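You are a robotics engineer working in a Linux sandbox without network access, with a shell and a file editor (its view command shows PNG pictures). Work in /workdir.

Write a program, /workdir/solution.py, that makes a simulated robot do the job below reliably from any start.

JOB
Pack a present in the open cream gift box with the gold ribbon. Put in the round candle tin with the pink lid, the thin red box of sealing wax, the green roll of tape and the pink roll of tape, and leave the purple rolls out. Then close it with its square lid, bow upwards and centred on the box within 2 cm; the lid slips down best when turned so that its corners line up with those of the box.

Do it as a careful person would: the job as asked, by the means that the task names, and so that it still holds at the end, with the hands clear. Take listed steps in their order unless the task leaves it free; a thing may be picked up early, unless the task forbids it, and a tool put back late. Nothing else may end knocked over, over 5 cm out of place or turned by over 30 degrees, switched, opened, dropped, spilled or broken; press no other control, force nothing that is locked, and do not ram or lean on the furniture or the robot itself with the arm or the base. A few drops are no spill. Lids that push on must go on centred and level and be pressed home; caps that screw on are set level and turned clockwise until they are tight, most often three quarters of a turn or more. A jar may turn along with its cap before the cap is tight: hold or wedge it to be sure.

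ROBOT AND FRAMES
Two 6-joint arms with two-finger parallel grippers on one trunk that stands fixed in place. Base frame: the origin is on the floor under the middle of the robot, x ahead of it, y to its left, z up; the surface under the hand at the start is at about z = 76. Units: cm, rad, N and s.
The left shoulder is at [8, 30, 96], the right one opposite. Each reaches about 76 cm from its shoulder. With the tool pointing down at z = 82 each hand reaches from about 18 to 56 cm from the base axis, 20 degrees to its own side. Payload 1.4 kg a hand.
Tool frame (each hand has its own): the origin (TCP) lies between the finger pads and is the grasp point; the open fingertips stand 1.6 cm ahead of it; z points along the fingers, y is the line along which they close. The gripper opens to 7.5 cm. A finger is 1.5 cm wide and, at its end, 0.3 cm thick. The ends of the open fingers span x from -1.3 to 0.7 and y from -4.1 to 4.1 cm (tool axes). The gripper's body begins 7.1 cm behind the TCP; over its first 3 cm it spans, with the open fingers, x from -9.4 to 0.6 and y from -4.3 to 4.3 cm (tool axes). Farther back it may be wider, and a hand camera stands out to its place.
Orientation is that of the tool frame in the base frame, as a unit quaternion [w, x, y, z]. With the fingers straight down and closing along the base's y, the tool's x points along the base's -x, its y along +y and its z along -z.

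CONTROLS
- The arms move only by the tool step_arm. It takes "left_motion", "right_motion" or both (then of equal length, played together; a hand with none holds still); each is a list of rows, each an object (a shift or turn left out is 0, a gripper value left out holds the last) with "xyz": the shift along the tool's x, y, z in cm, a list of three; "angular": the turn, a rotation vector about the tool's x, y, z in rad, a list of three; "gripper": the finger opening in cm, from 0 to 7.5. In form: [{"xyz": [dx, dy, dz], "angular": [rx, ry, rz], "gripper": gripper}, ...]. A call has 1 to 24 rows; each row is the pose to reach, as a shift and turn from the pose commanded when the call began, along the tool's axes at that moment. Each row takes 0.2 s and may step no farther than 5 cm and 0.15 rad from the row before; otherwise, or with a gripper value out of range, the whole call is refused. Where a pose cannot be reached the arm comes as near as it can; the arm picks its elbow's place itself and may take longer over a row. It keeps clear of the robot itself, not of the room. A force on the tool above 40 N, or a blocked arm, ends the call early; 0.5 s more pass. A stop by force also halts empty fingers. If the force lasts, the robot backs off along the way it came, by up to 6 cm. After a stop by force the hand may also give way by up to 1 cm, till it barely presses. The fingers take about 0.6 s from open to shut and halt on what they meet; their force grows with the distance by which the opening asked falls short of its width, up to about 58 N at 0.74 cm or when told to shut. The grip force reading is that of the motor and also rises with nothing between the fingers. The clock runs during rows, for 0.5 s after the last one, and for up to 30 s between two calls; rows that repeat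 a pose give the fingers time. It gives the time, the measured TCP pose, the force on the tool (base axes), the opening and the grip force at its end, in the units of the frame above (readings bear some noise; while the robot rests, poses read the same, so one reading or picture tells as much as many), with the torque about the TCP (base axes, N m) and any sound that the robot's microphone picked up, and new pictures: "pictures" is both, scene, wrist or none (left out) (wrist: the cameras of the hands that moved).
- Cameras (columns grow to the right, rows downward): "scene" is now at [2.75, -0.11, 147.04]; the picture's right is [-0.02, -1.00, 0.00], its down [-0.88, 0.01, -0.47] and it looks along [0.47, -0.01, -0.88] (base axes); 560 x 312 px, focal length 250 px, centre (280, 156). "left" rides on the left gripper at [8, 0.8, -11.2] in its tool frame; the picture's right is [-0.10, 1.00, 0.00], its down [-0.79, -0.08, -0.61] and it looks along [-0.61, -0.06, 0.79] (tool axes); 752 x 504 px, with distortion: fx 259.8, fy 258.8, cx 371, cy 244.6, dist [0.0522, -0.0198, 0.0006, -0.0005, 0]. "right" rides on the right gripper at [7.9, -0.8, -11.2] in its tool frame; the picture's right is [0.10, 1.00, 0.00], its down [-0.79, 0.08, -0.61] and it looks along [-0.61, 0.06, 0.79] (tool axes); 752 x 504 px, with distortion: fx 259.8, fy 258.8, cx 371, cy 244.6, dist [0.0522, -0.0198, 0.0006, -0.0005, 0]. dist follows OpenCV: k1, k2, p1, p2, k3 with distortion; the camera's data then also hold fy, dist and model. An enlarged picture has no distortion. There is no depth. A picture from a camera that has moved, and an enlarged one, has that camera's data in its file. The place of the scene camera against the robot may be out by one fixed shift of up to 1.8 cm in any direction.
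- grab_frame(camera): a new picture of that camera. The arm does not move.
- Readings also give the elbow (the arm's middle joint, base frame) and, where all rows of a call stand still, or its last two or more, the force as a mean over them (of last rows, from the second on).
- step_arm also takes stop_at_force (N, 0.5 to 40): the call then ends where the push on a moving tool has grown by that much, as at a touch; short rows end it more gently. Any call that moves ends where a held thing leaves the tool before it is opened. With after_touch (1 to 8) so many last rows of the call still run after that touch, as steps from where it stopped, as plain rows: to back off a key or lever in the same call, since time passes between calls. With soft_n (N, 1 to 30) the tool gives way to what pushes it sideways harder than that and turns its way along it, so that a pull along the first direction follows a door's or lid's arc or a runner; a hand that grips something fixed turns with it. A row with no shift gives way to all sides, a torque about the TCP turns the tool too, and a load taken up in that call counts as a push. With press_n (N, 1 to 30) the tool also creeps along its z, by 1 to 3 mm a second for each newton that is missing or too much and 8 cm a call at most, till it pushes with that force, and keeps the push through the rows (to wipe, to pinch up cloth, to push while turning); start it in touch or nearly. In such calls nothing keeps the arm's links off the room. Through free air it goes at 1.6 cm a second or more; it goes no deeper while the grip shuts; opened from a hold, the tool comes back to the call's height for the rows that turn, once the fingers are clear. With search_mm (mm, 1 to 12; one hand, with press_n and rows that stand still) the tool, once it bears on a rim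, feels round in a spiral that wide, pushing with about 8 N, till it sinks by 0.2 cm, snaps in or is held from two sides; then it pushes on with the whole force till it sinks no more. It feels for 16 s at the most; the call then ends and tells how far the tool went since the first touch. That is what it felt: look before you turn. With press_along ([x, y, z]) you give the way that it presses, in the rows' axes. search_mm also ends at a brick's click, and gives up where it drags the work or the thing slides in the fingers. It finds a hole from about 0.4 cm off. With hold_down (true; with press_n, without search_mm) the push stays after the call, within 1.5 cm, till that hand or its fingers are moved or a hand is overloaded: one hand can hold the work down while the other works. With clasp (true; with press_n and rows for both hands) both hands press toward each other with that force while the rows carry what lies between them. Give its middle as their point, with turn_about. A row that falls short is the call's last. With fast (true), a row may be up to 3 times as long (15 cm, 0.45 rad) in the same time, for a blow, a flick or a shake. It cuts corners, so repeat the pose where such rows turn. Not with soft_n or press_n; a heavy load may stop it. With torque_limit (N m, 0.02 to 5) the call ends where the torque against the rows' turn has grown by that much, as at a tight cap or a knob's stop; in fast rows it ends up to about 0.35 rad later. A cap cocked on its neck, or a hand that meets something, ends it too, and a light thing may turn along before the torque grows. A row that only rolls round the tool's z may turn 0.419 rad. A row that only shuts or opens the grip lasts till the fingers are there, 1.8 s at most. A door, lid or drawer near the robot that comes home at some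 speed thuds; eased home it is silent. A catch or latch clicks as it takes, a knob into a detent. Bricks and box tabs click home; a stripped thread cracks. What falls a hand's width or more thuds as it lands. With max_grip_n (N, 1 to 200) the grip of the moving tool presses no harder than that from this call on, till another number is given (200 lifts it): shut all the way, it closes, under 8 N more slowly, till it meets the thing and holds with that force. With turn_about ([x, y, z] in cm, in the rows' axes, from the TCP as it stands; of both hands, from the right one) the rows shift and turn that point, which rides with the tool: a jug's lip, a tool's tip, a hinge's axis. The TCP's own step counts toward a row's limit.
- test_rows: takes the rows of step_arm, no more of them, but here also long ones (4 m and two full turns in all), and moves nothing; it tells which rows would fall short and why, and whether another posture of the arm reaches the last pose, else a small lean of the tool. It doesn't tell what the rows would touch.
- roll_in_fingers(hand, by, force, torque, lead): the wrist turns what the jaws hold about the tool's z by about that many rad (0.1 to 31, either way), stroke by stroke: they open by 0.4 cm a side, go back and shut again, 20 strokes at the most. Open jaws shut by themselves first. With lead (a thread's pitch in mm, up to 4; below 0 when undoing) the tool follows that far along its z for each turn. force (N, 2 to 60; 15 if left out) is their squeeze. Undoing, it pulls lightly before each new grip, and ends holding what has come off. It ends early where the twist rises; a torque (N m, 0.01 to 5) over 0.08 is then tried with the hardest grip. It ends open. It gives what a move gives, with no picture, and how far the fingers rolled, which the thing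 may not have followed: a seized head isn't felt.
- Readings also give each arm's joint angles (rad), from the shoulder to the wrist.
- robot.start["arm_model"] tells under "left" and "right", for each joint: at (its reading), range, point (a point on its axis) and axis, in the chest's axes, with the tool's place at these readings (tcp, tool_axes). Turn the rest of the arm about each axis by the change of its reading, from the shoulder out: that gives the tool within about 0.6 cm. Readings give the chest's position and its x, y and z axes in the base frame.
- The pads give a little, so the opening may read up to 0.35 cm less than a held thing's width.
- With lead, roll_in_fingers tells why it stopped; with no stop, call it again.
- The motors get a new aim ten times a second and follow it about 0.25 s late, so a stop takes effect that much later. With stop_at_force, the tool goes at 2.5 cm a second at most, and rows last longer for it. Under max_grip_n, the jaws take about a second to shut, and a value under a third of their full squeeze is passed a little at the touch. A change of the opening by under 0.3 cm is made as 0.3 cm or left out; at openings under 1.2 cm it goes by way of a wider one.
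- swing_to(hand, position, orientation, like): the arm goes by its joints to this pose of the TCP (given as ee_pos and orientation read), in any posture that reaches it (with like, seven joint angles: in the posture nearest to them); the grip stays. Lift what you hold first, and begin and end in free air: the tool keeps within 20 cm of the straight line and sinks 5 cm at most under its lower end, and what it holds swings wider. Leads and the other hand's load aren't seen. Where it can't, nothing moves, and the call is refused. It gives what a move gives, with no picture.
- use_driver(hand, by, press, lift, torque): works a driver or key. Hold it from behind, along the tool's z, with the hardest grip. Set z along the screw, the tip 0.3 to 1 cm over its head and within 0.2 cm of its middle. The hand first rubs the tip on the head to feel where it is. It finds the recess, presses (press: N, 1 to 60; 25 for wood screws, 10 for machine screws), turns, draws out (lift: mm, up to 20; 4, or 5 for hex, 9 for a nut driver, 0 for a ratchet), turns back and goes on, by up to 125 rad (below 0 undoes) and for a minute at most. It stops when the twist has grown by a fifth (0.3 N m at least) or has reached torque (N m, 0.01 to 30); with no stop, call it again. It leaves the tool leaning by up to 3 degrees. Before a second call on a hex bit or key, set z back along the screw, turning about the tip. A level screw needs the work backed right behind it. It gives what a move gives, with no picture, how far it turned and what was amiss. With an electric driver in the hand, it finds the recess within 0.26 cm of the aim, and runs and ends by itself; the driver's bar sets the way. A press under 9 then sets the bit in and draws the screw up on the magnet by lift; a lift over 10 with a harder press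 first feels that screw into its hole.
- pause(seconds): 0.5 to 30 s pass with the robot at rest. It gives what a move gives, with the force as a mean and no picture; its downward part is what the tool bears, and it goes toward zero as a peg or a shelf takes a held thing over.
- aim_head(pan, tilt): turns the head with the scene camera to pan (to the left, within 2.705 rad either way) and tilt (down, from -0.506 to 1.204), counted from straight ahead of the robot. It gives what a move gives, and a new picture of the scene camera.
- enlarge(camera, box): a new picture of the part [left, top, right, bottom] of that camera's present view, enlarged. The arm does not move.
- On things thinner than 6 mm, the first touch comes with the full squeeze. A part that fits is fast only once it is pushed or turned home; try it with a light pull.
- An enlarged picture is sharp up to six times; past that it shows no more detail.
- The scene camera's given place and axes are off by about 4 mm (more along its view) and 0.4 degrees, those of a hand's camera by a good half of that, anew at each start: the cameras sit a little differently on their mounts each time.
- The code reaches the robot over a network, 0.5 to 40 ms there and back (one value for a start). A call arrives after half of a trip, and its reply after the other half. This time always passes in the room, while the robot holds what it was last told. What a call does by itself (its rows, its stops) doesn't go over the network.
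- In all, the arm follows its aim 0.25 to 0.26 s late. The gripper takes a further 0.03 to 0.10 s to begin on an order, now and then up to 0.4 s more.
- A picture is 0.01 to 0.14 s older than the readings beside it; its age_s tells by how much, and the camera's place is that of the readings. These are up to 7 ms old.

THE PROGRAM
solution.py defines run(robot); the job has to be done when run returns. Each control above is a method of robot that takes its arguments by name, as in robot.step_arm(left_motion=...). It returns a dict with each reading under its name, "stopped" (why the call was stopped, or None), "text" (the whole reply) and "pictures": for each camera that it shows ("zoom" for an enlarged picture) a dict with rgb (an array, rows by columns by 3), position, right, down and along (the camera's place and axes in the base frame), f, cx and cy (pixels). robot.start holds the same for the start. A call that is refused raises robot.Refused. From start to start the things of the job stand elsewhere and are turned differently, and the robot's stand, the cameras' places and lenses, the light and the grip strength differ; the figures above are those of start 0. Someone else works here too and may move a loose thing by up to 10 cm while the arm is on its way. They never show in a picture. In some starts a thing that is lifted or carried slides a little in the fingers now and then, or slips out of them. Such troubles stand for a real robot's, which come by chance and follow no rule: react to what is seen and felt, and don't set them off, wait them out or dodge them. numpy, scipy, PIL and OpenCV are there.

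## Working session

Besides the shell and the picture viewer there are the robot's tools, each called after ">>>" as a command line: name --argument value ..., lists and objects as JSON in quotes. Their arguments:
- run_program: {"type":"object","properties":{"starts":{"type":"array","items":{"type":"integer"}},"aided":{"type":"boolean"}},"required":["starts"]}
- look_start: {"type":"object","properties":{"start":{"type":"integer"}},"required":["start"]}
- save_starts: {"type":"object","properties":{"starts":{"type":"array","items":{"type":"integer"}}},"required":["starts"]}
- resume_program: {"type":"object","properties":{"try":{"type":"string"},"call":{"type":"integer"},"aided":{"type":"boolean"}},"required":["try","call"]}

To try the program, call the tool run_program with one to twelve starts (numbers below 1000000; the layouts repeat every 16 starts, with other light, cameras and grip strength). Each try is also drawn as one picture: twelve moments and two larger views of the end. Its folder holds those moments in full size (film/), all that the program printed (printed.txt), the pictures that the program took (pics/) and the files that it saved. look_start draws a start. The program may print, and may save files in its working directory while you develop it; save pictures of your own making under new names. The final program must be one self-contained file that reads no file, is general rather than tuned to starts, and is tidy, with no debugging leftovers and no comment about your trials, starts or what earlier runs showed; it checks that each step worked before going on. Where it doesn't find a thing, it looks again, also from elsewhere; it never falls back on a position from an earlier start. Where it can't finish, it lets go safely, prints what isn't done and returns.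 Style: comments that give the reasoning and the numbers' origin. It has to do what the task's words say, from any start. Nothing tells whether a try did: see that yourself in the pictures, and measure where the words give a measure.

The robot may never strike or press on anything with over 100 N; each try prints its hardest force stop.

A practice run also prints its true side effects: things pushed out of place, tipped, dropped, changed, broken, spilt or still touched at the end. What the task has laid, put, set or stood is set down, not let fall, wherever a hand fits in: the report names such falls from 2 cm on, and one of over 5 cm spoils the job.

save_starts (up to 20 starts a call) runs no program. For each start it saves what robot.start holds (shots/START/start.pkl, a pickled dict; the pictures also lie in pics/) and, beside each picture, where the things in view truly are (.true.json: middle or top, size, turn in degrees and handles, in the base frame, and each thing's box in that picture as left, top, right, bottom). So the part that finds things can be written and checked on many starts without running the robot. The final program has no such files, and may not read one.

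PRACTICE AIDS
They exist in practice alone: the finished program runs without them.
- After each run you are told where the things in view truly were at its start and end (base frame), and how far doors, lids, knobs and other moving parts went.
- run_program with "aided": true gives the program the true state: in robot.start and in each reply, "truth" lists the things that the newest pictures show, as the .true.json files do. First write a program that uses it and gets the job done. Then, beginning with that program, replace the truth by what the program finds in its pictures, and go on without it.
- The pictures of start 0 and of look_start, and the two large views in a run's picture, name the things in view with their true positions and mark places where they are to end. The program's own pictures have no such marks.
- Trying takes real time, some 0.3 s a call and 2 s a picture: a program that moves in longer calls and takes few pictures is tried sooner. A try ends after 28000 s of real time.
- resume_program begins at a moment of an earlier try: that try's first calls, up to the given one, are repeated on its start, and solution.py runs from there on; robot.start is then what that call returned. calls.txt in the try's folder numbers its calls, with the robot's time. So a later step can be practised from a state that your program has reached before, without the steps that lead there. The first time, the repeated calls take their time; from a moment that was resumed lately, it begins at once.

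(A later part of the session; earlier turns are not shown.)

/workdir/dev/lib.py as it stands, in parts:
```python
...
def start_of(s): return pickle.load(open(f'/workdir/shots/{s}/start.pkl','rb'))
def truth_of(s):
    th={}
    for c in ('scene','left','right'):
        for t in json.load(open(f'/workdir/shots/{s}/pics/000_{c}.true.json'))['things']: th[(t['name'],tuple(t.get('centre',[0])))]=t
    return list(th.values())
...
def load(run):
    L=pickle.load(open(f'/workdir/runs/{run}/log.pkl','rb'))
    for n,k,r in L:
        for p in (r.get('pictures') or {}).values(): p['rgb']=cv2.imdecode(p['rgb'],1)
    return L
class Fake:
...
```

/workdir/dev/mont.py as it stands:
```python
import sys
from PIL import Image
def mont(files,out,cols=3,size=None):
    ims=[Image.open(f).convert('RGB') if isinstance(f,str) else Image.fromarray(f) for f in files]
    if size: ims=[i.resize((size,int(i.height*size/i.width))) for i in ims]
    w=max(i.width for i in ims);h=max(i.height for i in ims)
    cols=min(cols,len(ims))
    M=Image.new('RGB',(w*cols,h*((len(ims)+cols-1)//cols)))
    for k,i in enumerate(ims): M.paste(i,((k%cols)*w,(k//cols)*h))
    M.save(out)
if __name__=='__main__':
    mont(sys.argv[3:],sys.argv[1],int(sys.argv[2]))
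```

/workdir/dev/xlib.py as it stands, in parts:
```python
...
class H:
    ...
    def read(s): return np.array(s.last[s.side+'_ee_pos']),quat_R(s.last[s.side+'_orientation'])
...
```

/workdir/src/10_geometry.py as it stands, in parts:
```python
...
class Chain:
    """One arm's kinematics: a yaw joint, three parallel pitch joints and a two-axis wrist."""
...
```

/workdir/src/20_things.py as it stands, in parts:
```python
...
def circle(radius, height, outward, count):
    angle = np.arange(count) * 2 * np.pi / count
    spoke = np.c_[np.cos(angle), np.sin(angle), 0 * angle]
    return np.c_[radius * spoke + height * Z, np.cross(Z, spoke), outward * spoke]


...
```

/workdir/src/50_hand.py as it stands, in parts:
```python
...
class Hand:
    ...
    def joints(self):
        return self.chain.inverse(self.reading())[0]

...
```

```bash
cd /workdir && cat > dev/plot.py <<'E'
import cv2,numpy as np
def plot(series,w=600,h=180,title=''):
    im=np.full((h,w,3),255,np.uint8); al=np.concatenate([np.asarray(s,float) for s in series]); lo,hi=al.min(),al.max()+1e-9
    cols=[(0,0,255),(255,100,0),(0,160,0),(200,0,200)]
    if lo<0<hi: y=int(h-8-(0-lo)/(hi-lo)*(h-16)); cv2.line(im,(0,y),(w,y),(200,200,200))
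    for s,c in zip(series,cols):
        p=np.c_[np.linspace(4,w-4,len(s)),h-8-(np.asarray(s)-lo)/(hi-lo)*(h-16)].astype(np.int32)
        cv2.polylines(im,[p],False,c,1,cv2.LINE_AA)
        for u in p: cv2.circle(im,tuple(u.tolist()),2,c,-1)
    cv2.putText(im,f'{title} {lo:.3f}..{hi:.3f}',(4,12),0,.4,(0,0,0)); cv2.rectangle(im,(0,0),(w-1,h-1),(0,0,0))
    return im
E
cat > dev/f1.py <<'E'
exec(open('/workdir/dev/lib.py').read())
from plot import plot
L=load('008_start12')
N=[k for n,k,r in L if n=='note' and 'cmd' in k]
cmd=np.array([k['cmd'] for k in N]); got=np.array([k['got'] for k in N])
n=len(cmd)//3
rows=[]
for j in range(6):
    rows.append(np.hstack([plot([cmd[p*n:(p+1)*n,j]-cmd[p*n:(p+1)*n,j].mean(),got[p*n:(p+1)*n,j]-cmd[p*n:(p+1)*n,j].mean()],title=f'j{j} p{p}') for p in range(3)]))
cv2.imwrite('/tmp/f1.png',np.vstack(rows))
for p in range(3):
    e=got[p*n:(p+1)*n]-cmd[p*n:(p+1)*n]
    print(np.round(cmd[p*n],2)); print('lo',np.round(np.percentile(e,5,0)*1e3,1),'hi',np.round(np.percentile(e,95,0)*1e3,1))
E
python3 dev/f1.py
```

```text
[0.47 0.14 1.99 0.88 1.59 0.02]
lo [-4.8 -9.  -6.6 -5.2 -4.2 -6.5] hi [ 3.8 11.4 10.2  5.6  6.5  6.5]
[ 0.43  0.51  1.55  0.73  1.65 -0.01]
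lo [ -4.1  -9.9  -9.2 -11.1  -8.2  -5.5] hi [ 3.6 10.9 12.1  5.8  6.8  5.5]
[0.53 0.83 0.97 0.65 1.65 0.09]
lo [ -5.1 -10.5  -3.2 -11.2  -7.8  -6.4] hi [ 4.1  9.  17.9  6.3  6.7  4.8]
```

View /tmp/f1.png

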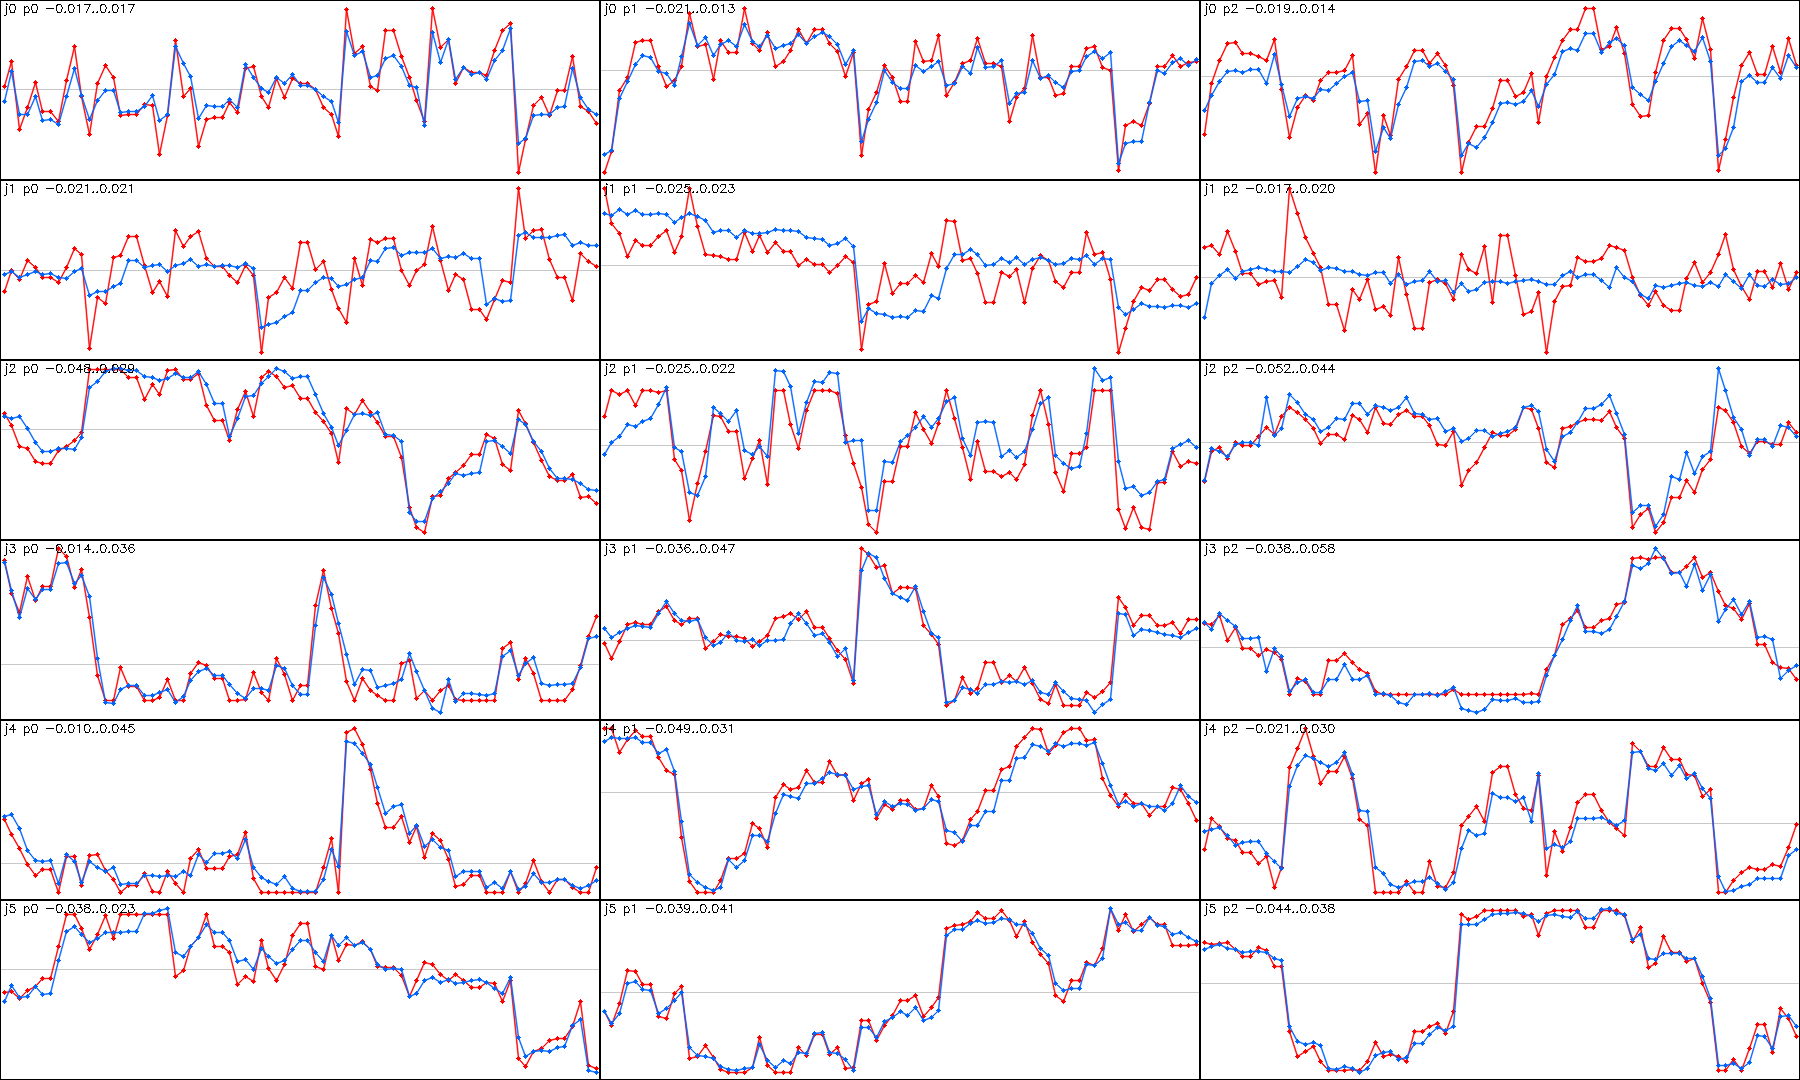

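```bash
cd /workdir && cat > dev/f2.py <<'E'
exec(open('/workdir/dev/lib.py').read())
L=load('008_start12')
N=[k for n,k,r in L if n=='note' and 'cmd' in k]
cmd=np.array([k['cmd'] for k in N]); got=np.array([k['got'] for k in N])
n=len(cmd)//3
ims=[]
for j in range(6):
    im=np.full((420,560,3),255,np.uint8)
    for g in range(-30,31,10):
        cv2.line(im,(280+g*8,0),(280+g*8,420),(220,220,220)); cv2.line(im,(0,210-g*8),(560,210-g*8),(220,220,220))
    for p,c in zip(range(3),[(0,0,255),(255,100,0),(0,160,0)]):
        C=cmd[p*n:(p+1)*n,j];G=got[p*n:(p+1)*n,j]
        for a,b in zip(C[1:]-G[:-1],C[1:]-G[1:]): cv2.circle(im,(int(280+a*8000),int(210-b*8000)),2,c,-1)
    ims.append(im)
cv2.imwrite('/tmp/f1.png',np.vstack([np.hstack(ims[:3]),np.hstack(ims[3:])]))
# reported joint angles against mine
H=Hand(Fake(L[0][2]),'right')
for nme,k,r in L[-12:]:
    if nme=='step_arm':
        H.reply=r; print(np.round((np.delete(r['right_joint angles'],2)-H.joints())*1e3,1), r['right_ee_pos'],r['right_orientation'], r['right_contact_force'])
print(L[-2][2]['text'])
E
python3 dev/f2.py
```

```text
[-0.6  2.  -3.7  3.3 -1.1  0.3] [56.59, -0.96, 92.34] [0.329, -0.219, 0.916, 0.063] [-1.4, -1.3, 0.2]
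[-0.4  2.3 -3.9  3.2 -1.   0.5] [56.59, -0.97, 92.35] [0.329, -0.219, 0.916, 0.063] [-0.9, -0.8, 0.2]
[-0.4  0.7 -2.   0.7  0.9  0.5] [56.61, -0.79, 92.42] [0.331, -0.223, 0.915, 0.063] [-0.4, -0.8, -0.3]
[-0.4  1.9 -4.8  2.4  0.7  0.4] [56.84, -0.71, 92.32] [0.336, -0.214, 0.915, 0.067] [2.5, 1.2, 0.0]
[ 1.1  1.5 -3.9  3.  -1.4  0.3] [56.7, -0.62, 92.29] [0.335, -0.215, 0.915, 0.064] [0.4, -0.5, -0.2]
[-0.5  0.3 -2.6 -0.2  0.7  0.5] [56.83, -0.77, 92.38] [0.336, -0.216, 0.915, 0.062] [-7.5, -5.1, -3.2]
time: 274.4
left_ee_pos: [30.03, 42.04, 96.05]
left_orientation: [0.099, -0.13, 0.987, 0.013]
left_contact_force: [0.6, 0.0, 0.7]
left_ft_torque: [0.03, -0.02, 0.02]
left_opening: 7.5
left_finger_force: 0.0
left_joint angles: [-0.457, -0.028, 0.0, 1.915, 1.058, 1.532, -0.192]
left_elbow: [7.1, 30.59, 122.38]
right_ee_pos: [56.83, -0.77, 92.38]
right_orientation: [0.336, -0.216, 0.915, 0.062]
right_contact_force: [-7.5, -5.1, -3.2]
right_ft_torque: [0.03, -0.02, -0.02]
right_opening: 7.5
right_finger_force: 0.0
right_joint angles: [0.541, 0.827, 0.0, 0.991, 0.628, 1.653, 0.049]
right_elbow: [24.42, -18.91, 113.9]
right joints allow a turn about the tool's z of: [1.92, -2.094]
chest position: [0.03, 0.01, 95.99]
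chest axes: [[1.0, 0.0, 0.0], [0.0, 1.0, 0.0], [0.0, 0.0, 1.0]]
head pan, tilt: [-0.099, 0.998]
```

View /tmp/f1.png

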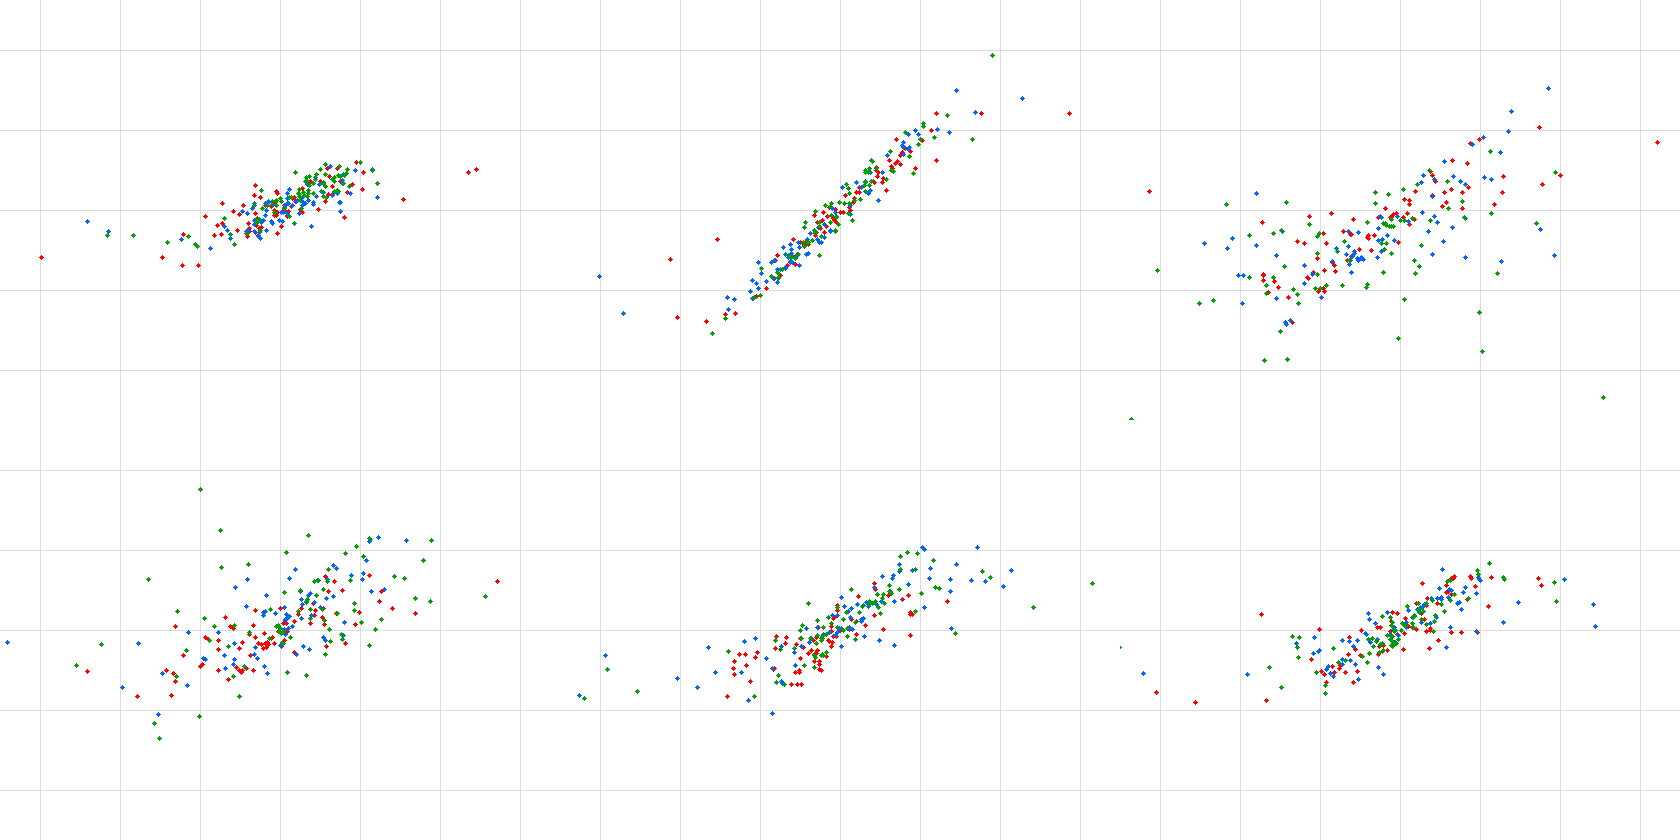

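```bash
cd /workdir
cat > dev/l1.py <<'E'
exec(open('/workdir/dev/lib.py').read())
for s in range(16):
    th={}
    for q in (s,s+16,s+32):
        try:
            for t in truth_of(q): th[(t['name'],tuple(np.round(t.get('centre',[0])[:2])))]=t
        except Exception as e: pass
    out=[]
    for nm in ('gift box','box lid','rose candle tin','sealing wax box','washi tape roll'):
        out.append(' '.join('(%.0f,%.0f'%tuple(t['centre'][:2])+(',%.0f°)'%t['yaw'] if nm in('gift box','box lid','sealing wax box') else ')') for t in th.values() if t['name']==nm))
    print(s,' | '.join(out))
    if s in (1,):
        for t in th.values(): print('    ',{k:v for k,v in t.items() if k not in('box',)})
ims=[cv2.imread(f'/workdir/shots/{s}/pics/000_scene.png') for s in (1,3,5,6,9,10)]
cv2.imwrite('/tmp/a.png',np.vstack([np.hstack(ims[i:i+2]) for i in (0,2,4)]))
E
python3 dev/l1.py
```

```text
0 (48,1,-90°) | (42,-20,-159°) | (55,18) | (38,17,61°) | (35,2) (36,-7)
1 (58,-5,59°) | (52,-39,-92°) | (60,13) | (42,2,151°) | (35,-8) (38,-19)
     {'name': 'rose candle tin', 'centre': [60.0, 13.0, 76.8], 'size': [6.3, 6.3, 1.7], 'yaw': -90.0, 'tilt': 0, 'foot_top_z': [76.0, 77.7]}
     {'name': 'gift box', 'centre': [58.4, -4.6, 80.8], 'size': [13.1, 13.1, 9.7], 'yaw': 59.0, 'tilt': 0, 'foot_top_z': [76.0, 85.7]}
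     {'name': 'sealing wax box', 'centre': [41.6, 1.6, 78.3], 'size': [1.4, 10.8, 4.6], 'yaw': 151.0, 'tilt': 0, 'foot_top_z': [76.0, 80.6]}
     {'name': 'washi tape roll', 'centre': [35.0, -8.2, 76.7], 'size': [4.4, 4.2, 1.5], 'yaw': 160.0, 'tilt': 0, 'foot_top_z': [76.0, 77.5]}
     {'name': 'washi tape roll', 'centre': [38.4, -18.8, 76.7], 'size': [4.4, 4.2, 1.5], 'yaw': 74.0, 'tilt': 0, 'foot_top_z': [76.0, 77.5]}
     {'name': 'box lid', 'centre': [52.5, -39.3, 78.6], 'size': [13.9, 13.9, 5.2], 'yaw': -92.0, 'tilt': 0, 'foot_top_z': [76.0, 81.2]}
     {'name': 'polishing block', 'centre': [55.0, 35.0, 78.6], 'size': [5.0, 5.0, 5.2], 'yaw': -90.0, 'tilt': 0, 'foot_top_z': [76.0, 81.2]}
     {'name': 'polish tin lid', 'centre': [55.0, 44.5, 78.3], 'size': [8.8, 8.8, 0.9], 'yaw': -90.0, 'tilt': 0, 'foot_top_z': [77.9, 78.8]}
     {'name': 'beeswax polish tin', 'centre': [55.0, 44.5, 77.3], 'size': [8.0, 8.0, 2.6], 'yaw': -90.0, 'tilt': 0, 'foot_top_z': [76.0, 78.6]}
     {'name': 'tape drawer', 'centre': [53.0, -31.0, 65.9], 'handles': [[34.5, -31.0, 67.2]], 'moves': 'slides', 'axis': [-1.0, 0.0, 0.0], 'now': 0.0, 'shut_open': [0.0, 30.0]}
     {'name': 'sticker pack', 'centre': [64.6, -25.5, 81.7], 'size': [11.0, 0.2, 10.8], 'yaw': -90.0, 'tilt': 12, 'foot_top_z': [76.4, 87.0]}
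     {'name': 'eraser', 'centre': [63.5, 27.5, 76.6], 'size': [5.2, 2.1, 1.2], 'yaw': -20.0, 'tilt': 0, 'foot_top_z': [76.0, 77.2]}
     {'name': 'card drawer', 'centre': [53.0, 23.3, 65.9], 'handles': [[34.5, 23.3, 67.2]], 'moves': 'slides', 'axis': [-1.0, 0.0, 0.0], 'now': 0.0, 'shut_open': [0.0, 30.0]}
     {'name': 'rose tin lid', 'centre': [60.0, 13.0, 77.4], 'size': [6.7, 6.7, 0.8], 'yaw': -90.0, 'tilt': 0, 'foot_top_z': [77.0, 77.8]}
     {'name': 'sticker pack', 'centre': [67.4, -25.0, 81.9], 'size': [11.0, 0.2, 11.2], 'yaw': -90.0, 'tilt': 12, 'foot_top_z': [76.4, 87.4]}
     {'name': 'sticker pack', 'centre': [68.8, -24.5, 82.1], 'size': [11.0, 0.2, 11.6], 'yaw': -90.0, 'tilt': 13, 'foot_top_z': [76.4, 87.8]}
2 (49,0,-152°) | (33,-22,82°) | (50,18) | (27,26,-154°) | (28,12) (27,-2)
3 (53,-7,-114°) | (45,-42,80°) | (55,13) | (43,14,163°) | (31,12) (40,-5)
4 (49,1,97°) | (42,-38,96°) | (55,13) | (30,19,-17°) | (35,-5) (44,-12)
5 (55,-8,-92°) | (40,-31,-124°) | (60,18) | (50,20,140°) | (44,4) (37,5)
6 (60,0,138°) | (47,-22,-74°) | (60,18) | (46,28,-101°) | (37,13) (39,-2)
7 (42,-10,-29°) | (36,-30,90°) | (50,13) | (29,9,-34°) | (38,7) (27,-14)
8 (39,-10,53°) | (34,-33,-24°) | (50,13) | (42,16,-171°) | (25,13) (26,-13)
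9 (58,2,-99°) | (46,-34,-166°) | (60,18) | (47,24,-85°) | (38,5) (39,-8)
10 (53,-7,96°) | (40,-29,54°) |  | (48,11,128°) | (36,4) (40,-10)
11 (54,4,-97°) | (39,-20,92°) | (60,18) | (38,16,-74°) | (49,17) (37,-5)
12 (44,2,-178°) | (34,-29,-110°) | (50,23) | (33,29,-132°) | (32,6) (33,-2)
13 (49,-2,62°) | (36,-40,-43°) | (50,13) | (41,22,-80°) | (35,-2) (26,-17)
14 (54,2,157°) | (50,-26,-108°) | (60,18) | (40,23,-66°) | (52,14) (37,-5)
15 (49,6,-114°) | (41,-26,61°) | (55,23) | (35,31,48°) | (32,16) (33,-10)
```

View /tmp/a.png

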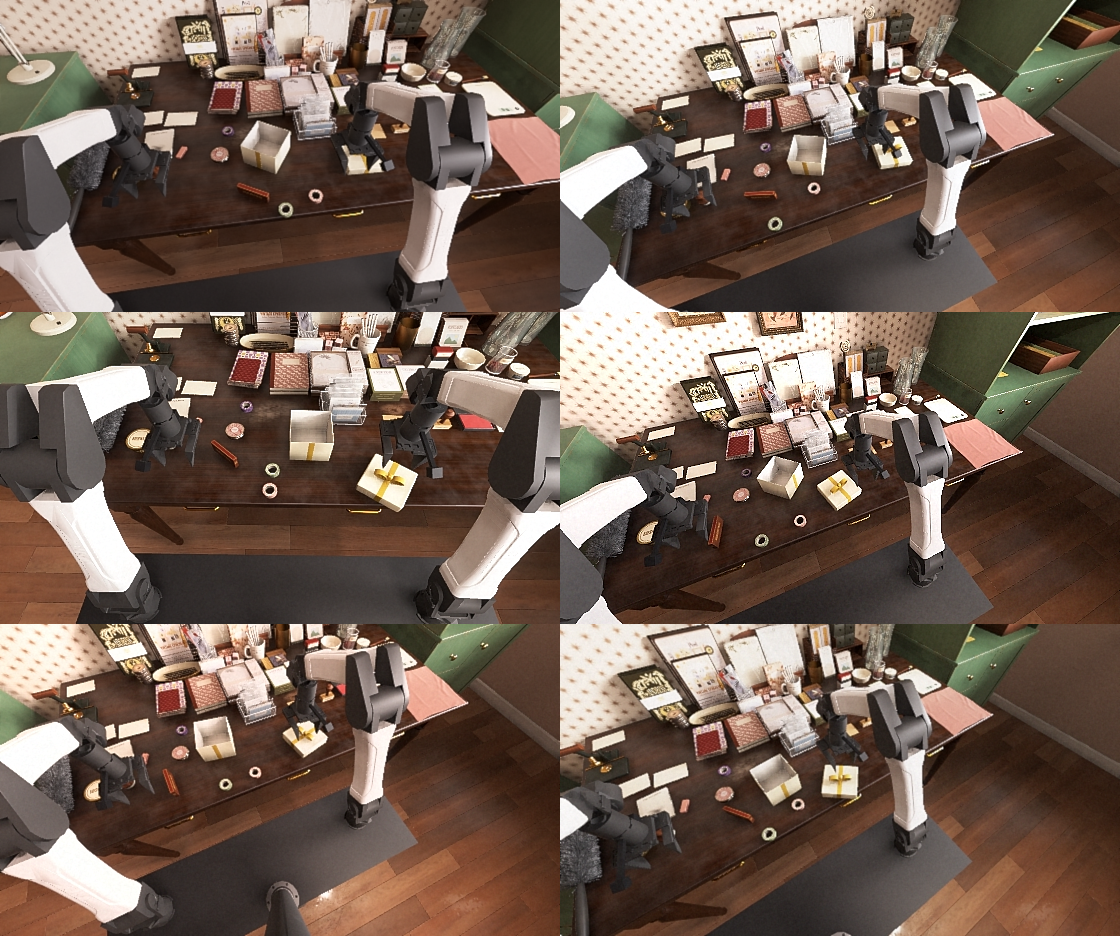

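```bash
cd /workdir && ls runs/006_start0/pics | head -40; python3 - <<'E'
exec(open('/workdir/dev/lib.py').read())
c=Chain(start_of(0),'left'); print(c.limits, c.base, c.points)
import glob
fs=sorted(glob.glob('/workdir/runs/006_start0/pics/*.png'))
ims=[cv2.resize(cv2.imread(f),(470,315)) for f in fs[:12]]
while len(ims)%4: ims.append(ims[0]*0)
cv2.imwrite('/tmp/a.png',np.vstack([np.hstack(ims[i:i+4]) for i in range(0,len(ims),4)]))
E
```

```text
000_left.json
000_left.png
000_right.json
000_right.png
000_scene.json
000_scene.png
003_scene.json
003_scene.png
006_right.json
006_right.png
007_zoom.json
007_zoom.png
011_right.json
011_right.png
012_zoom.json
012_zoom.png
018_left.json
018_left.png
019_zoom.json
019_zoom.png
023_left.json
023_left.png
024_zoom.json
024_zoom.png
028_left.json
028_left.png
029_zoom.json
029_zoom.png
[[-2.58  3.02]
 [-1.54  2.06]
 [ 0.03  3.05]
 [-1.54  1.54]
 [ 0.03  3.11]
 [-2.06  2.06]] [ 5.99 29.99 91.89] [[  5.99  29.99  91.89]
 [  7.99  29.98  95.98]
 [ 19.85  29.95 119.57]
 [ 44.08  29.9  112.56]
 [ 48.05  29.89 105.17]
 [ 44.11  29.9  101.63]]
```

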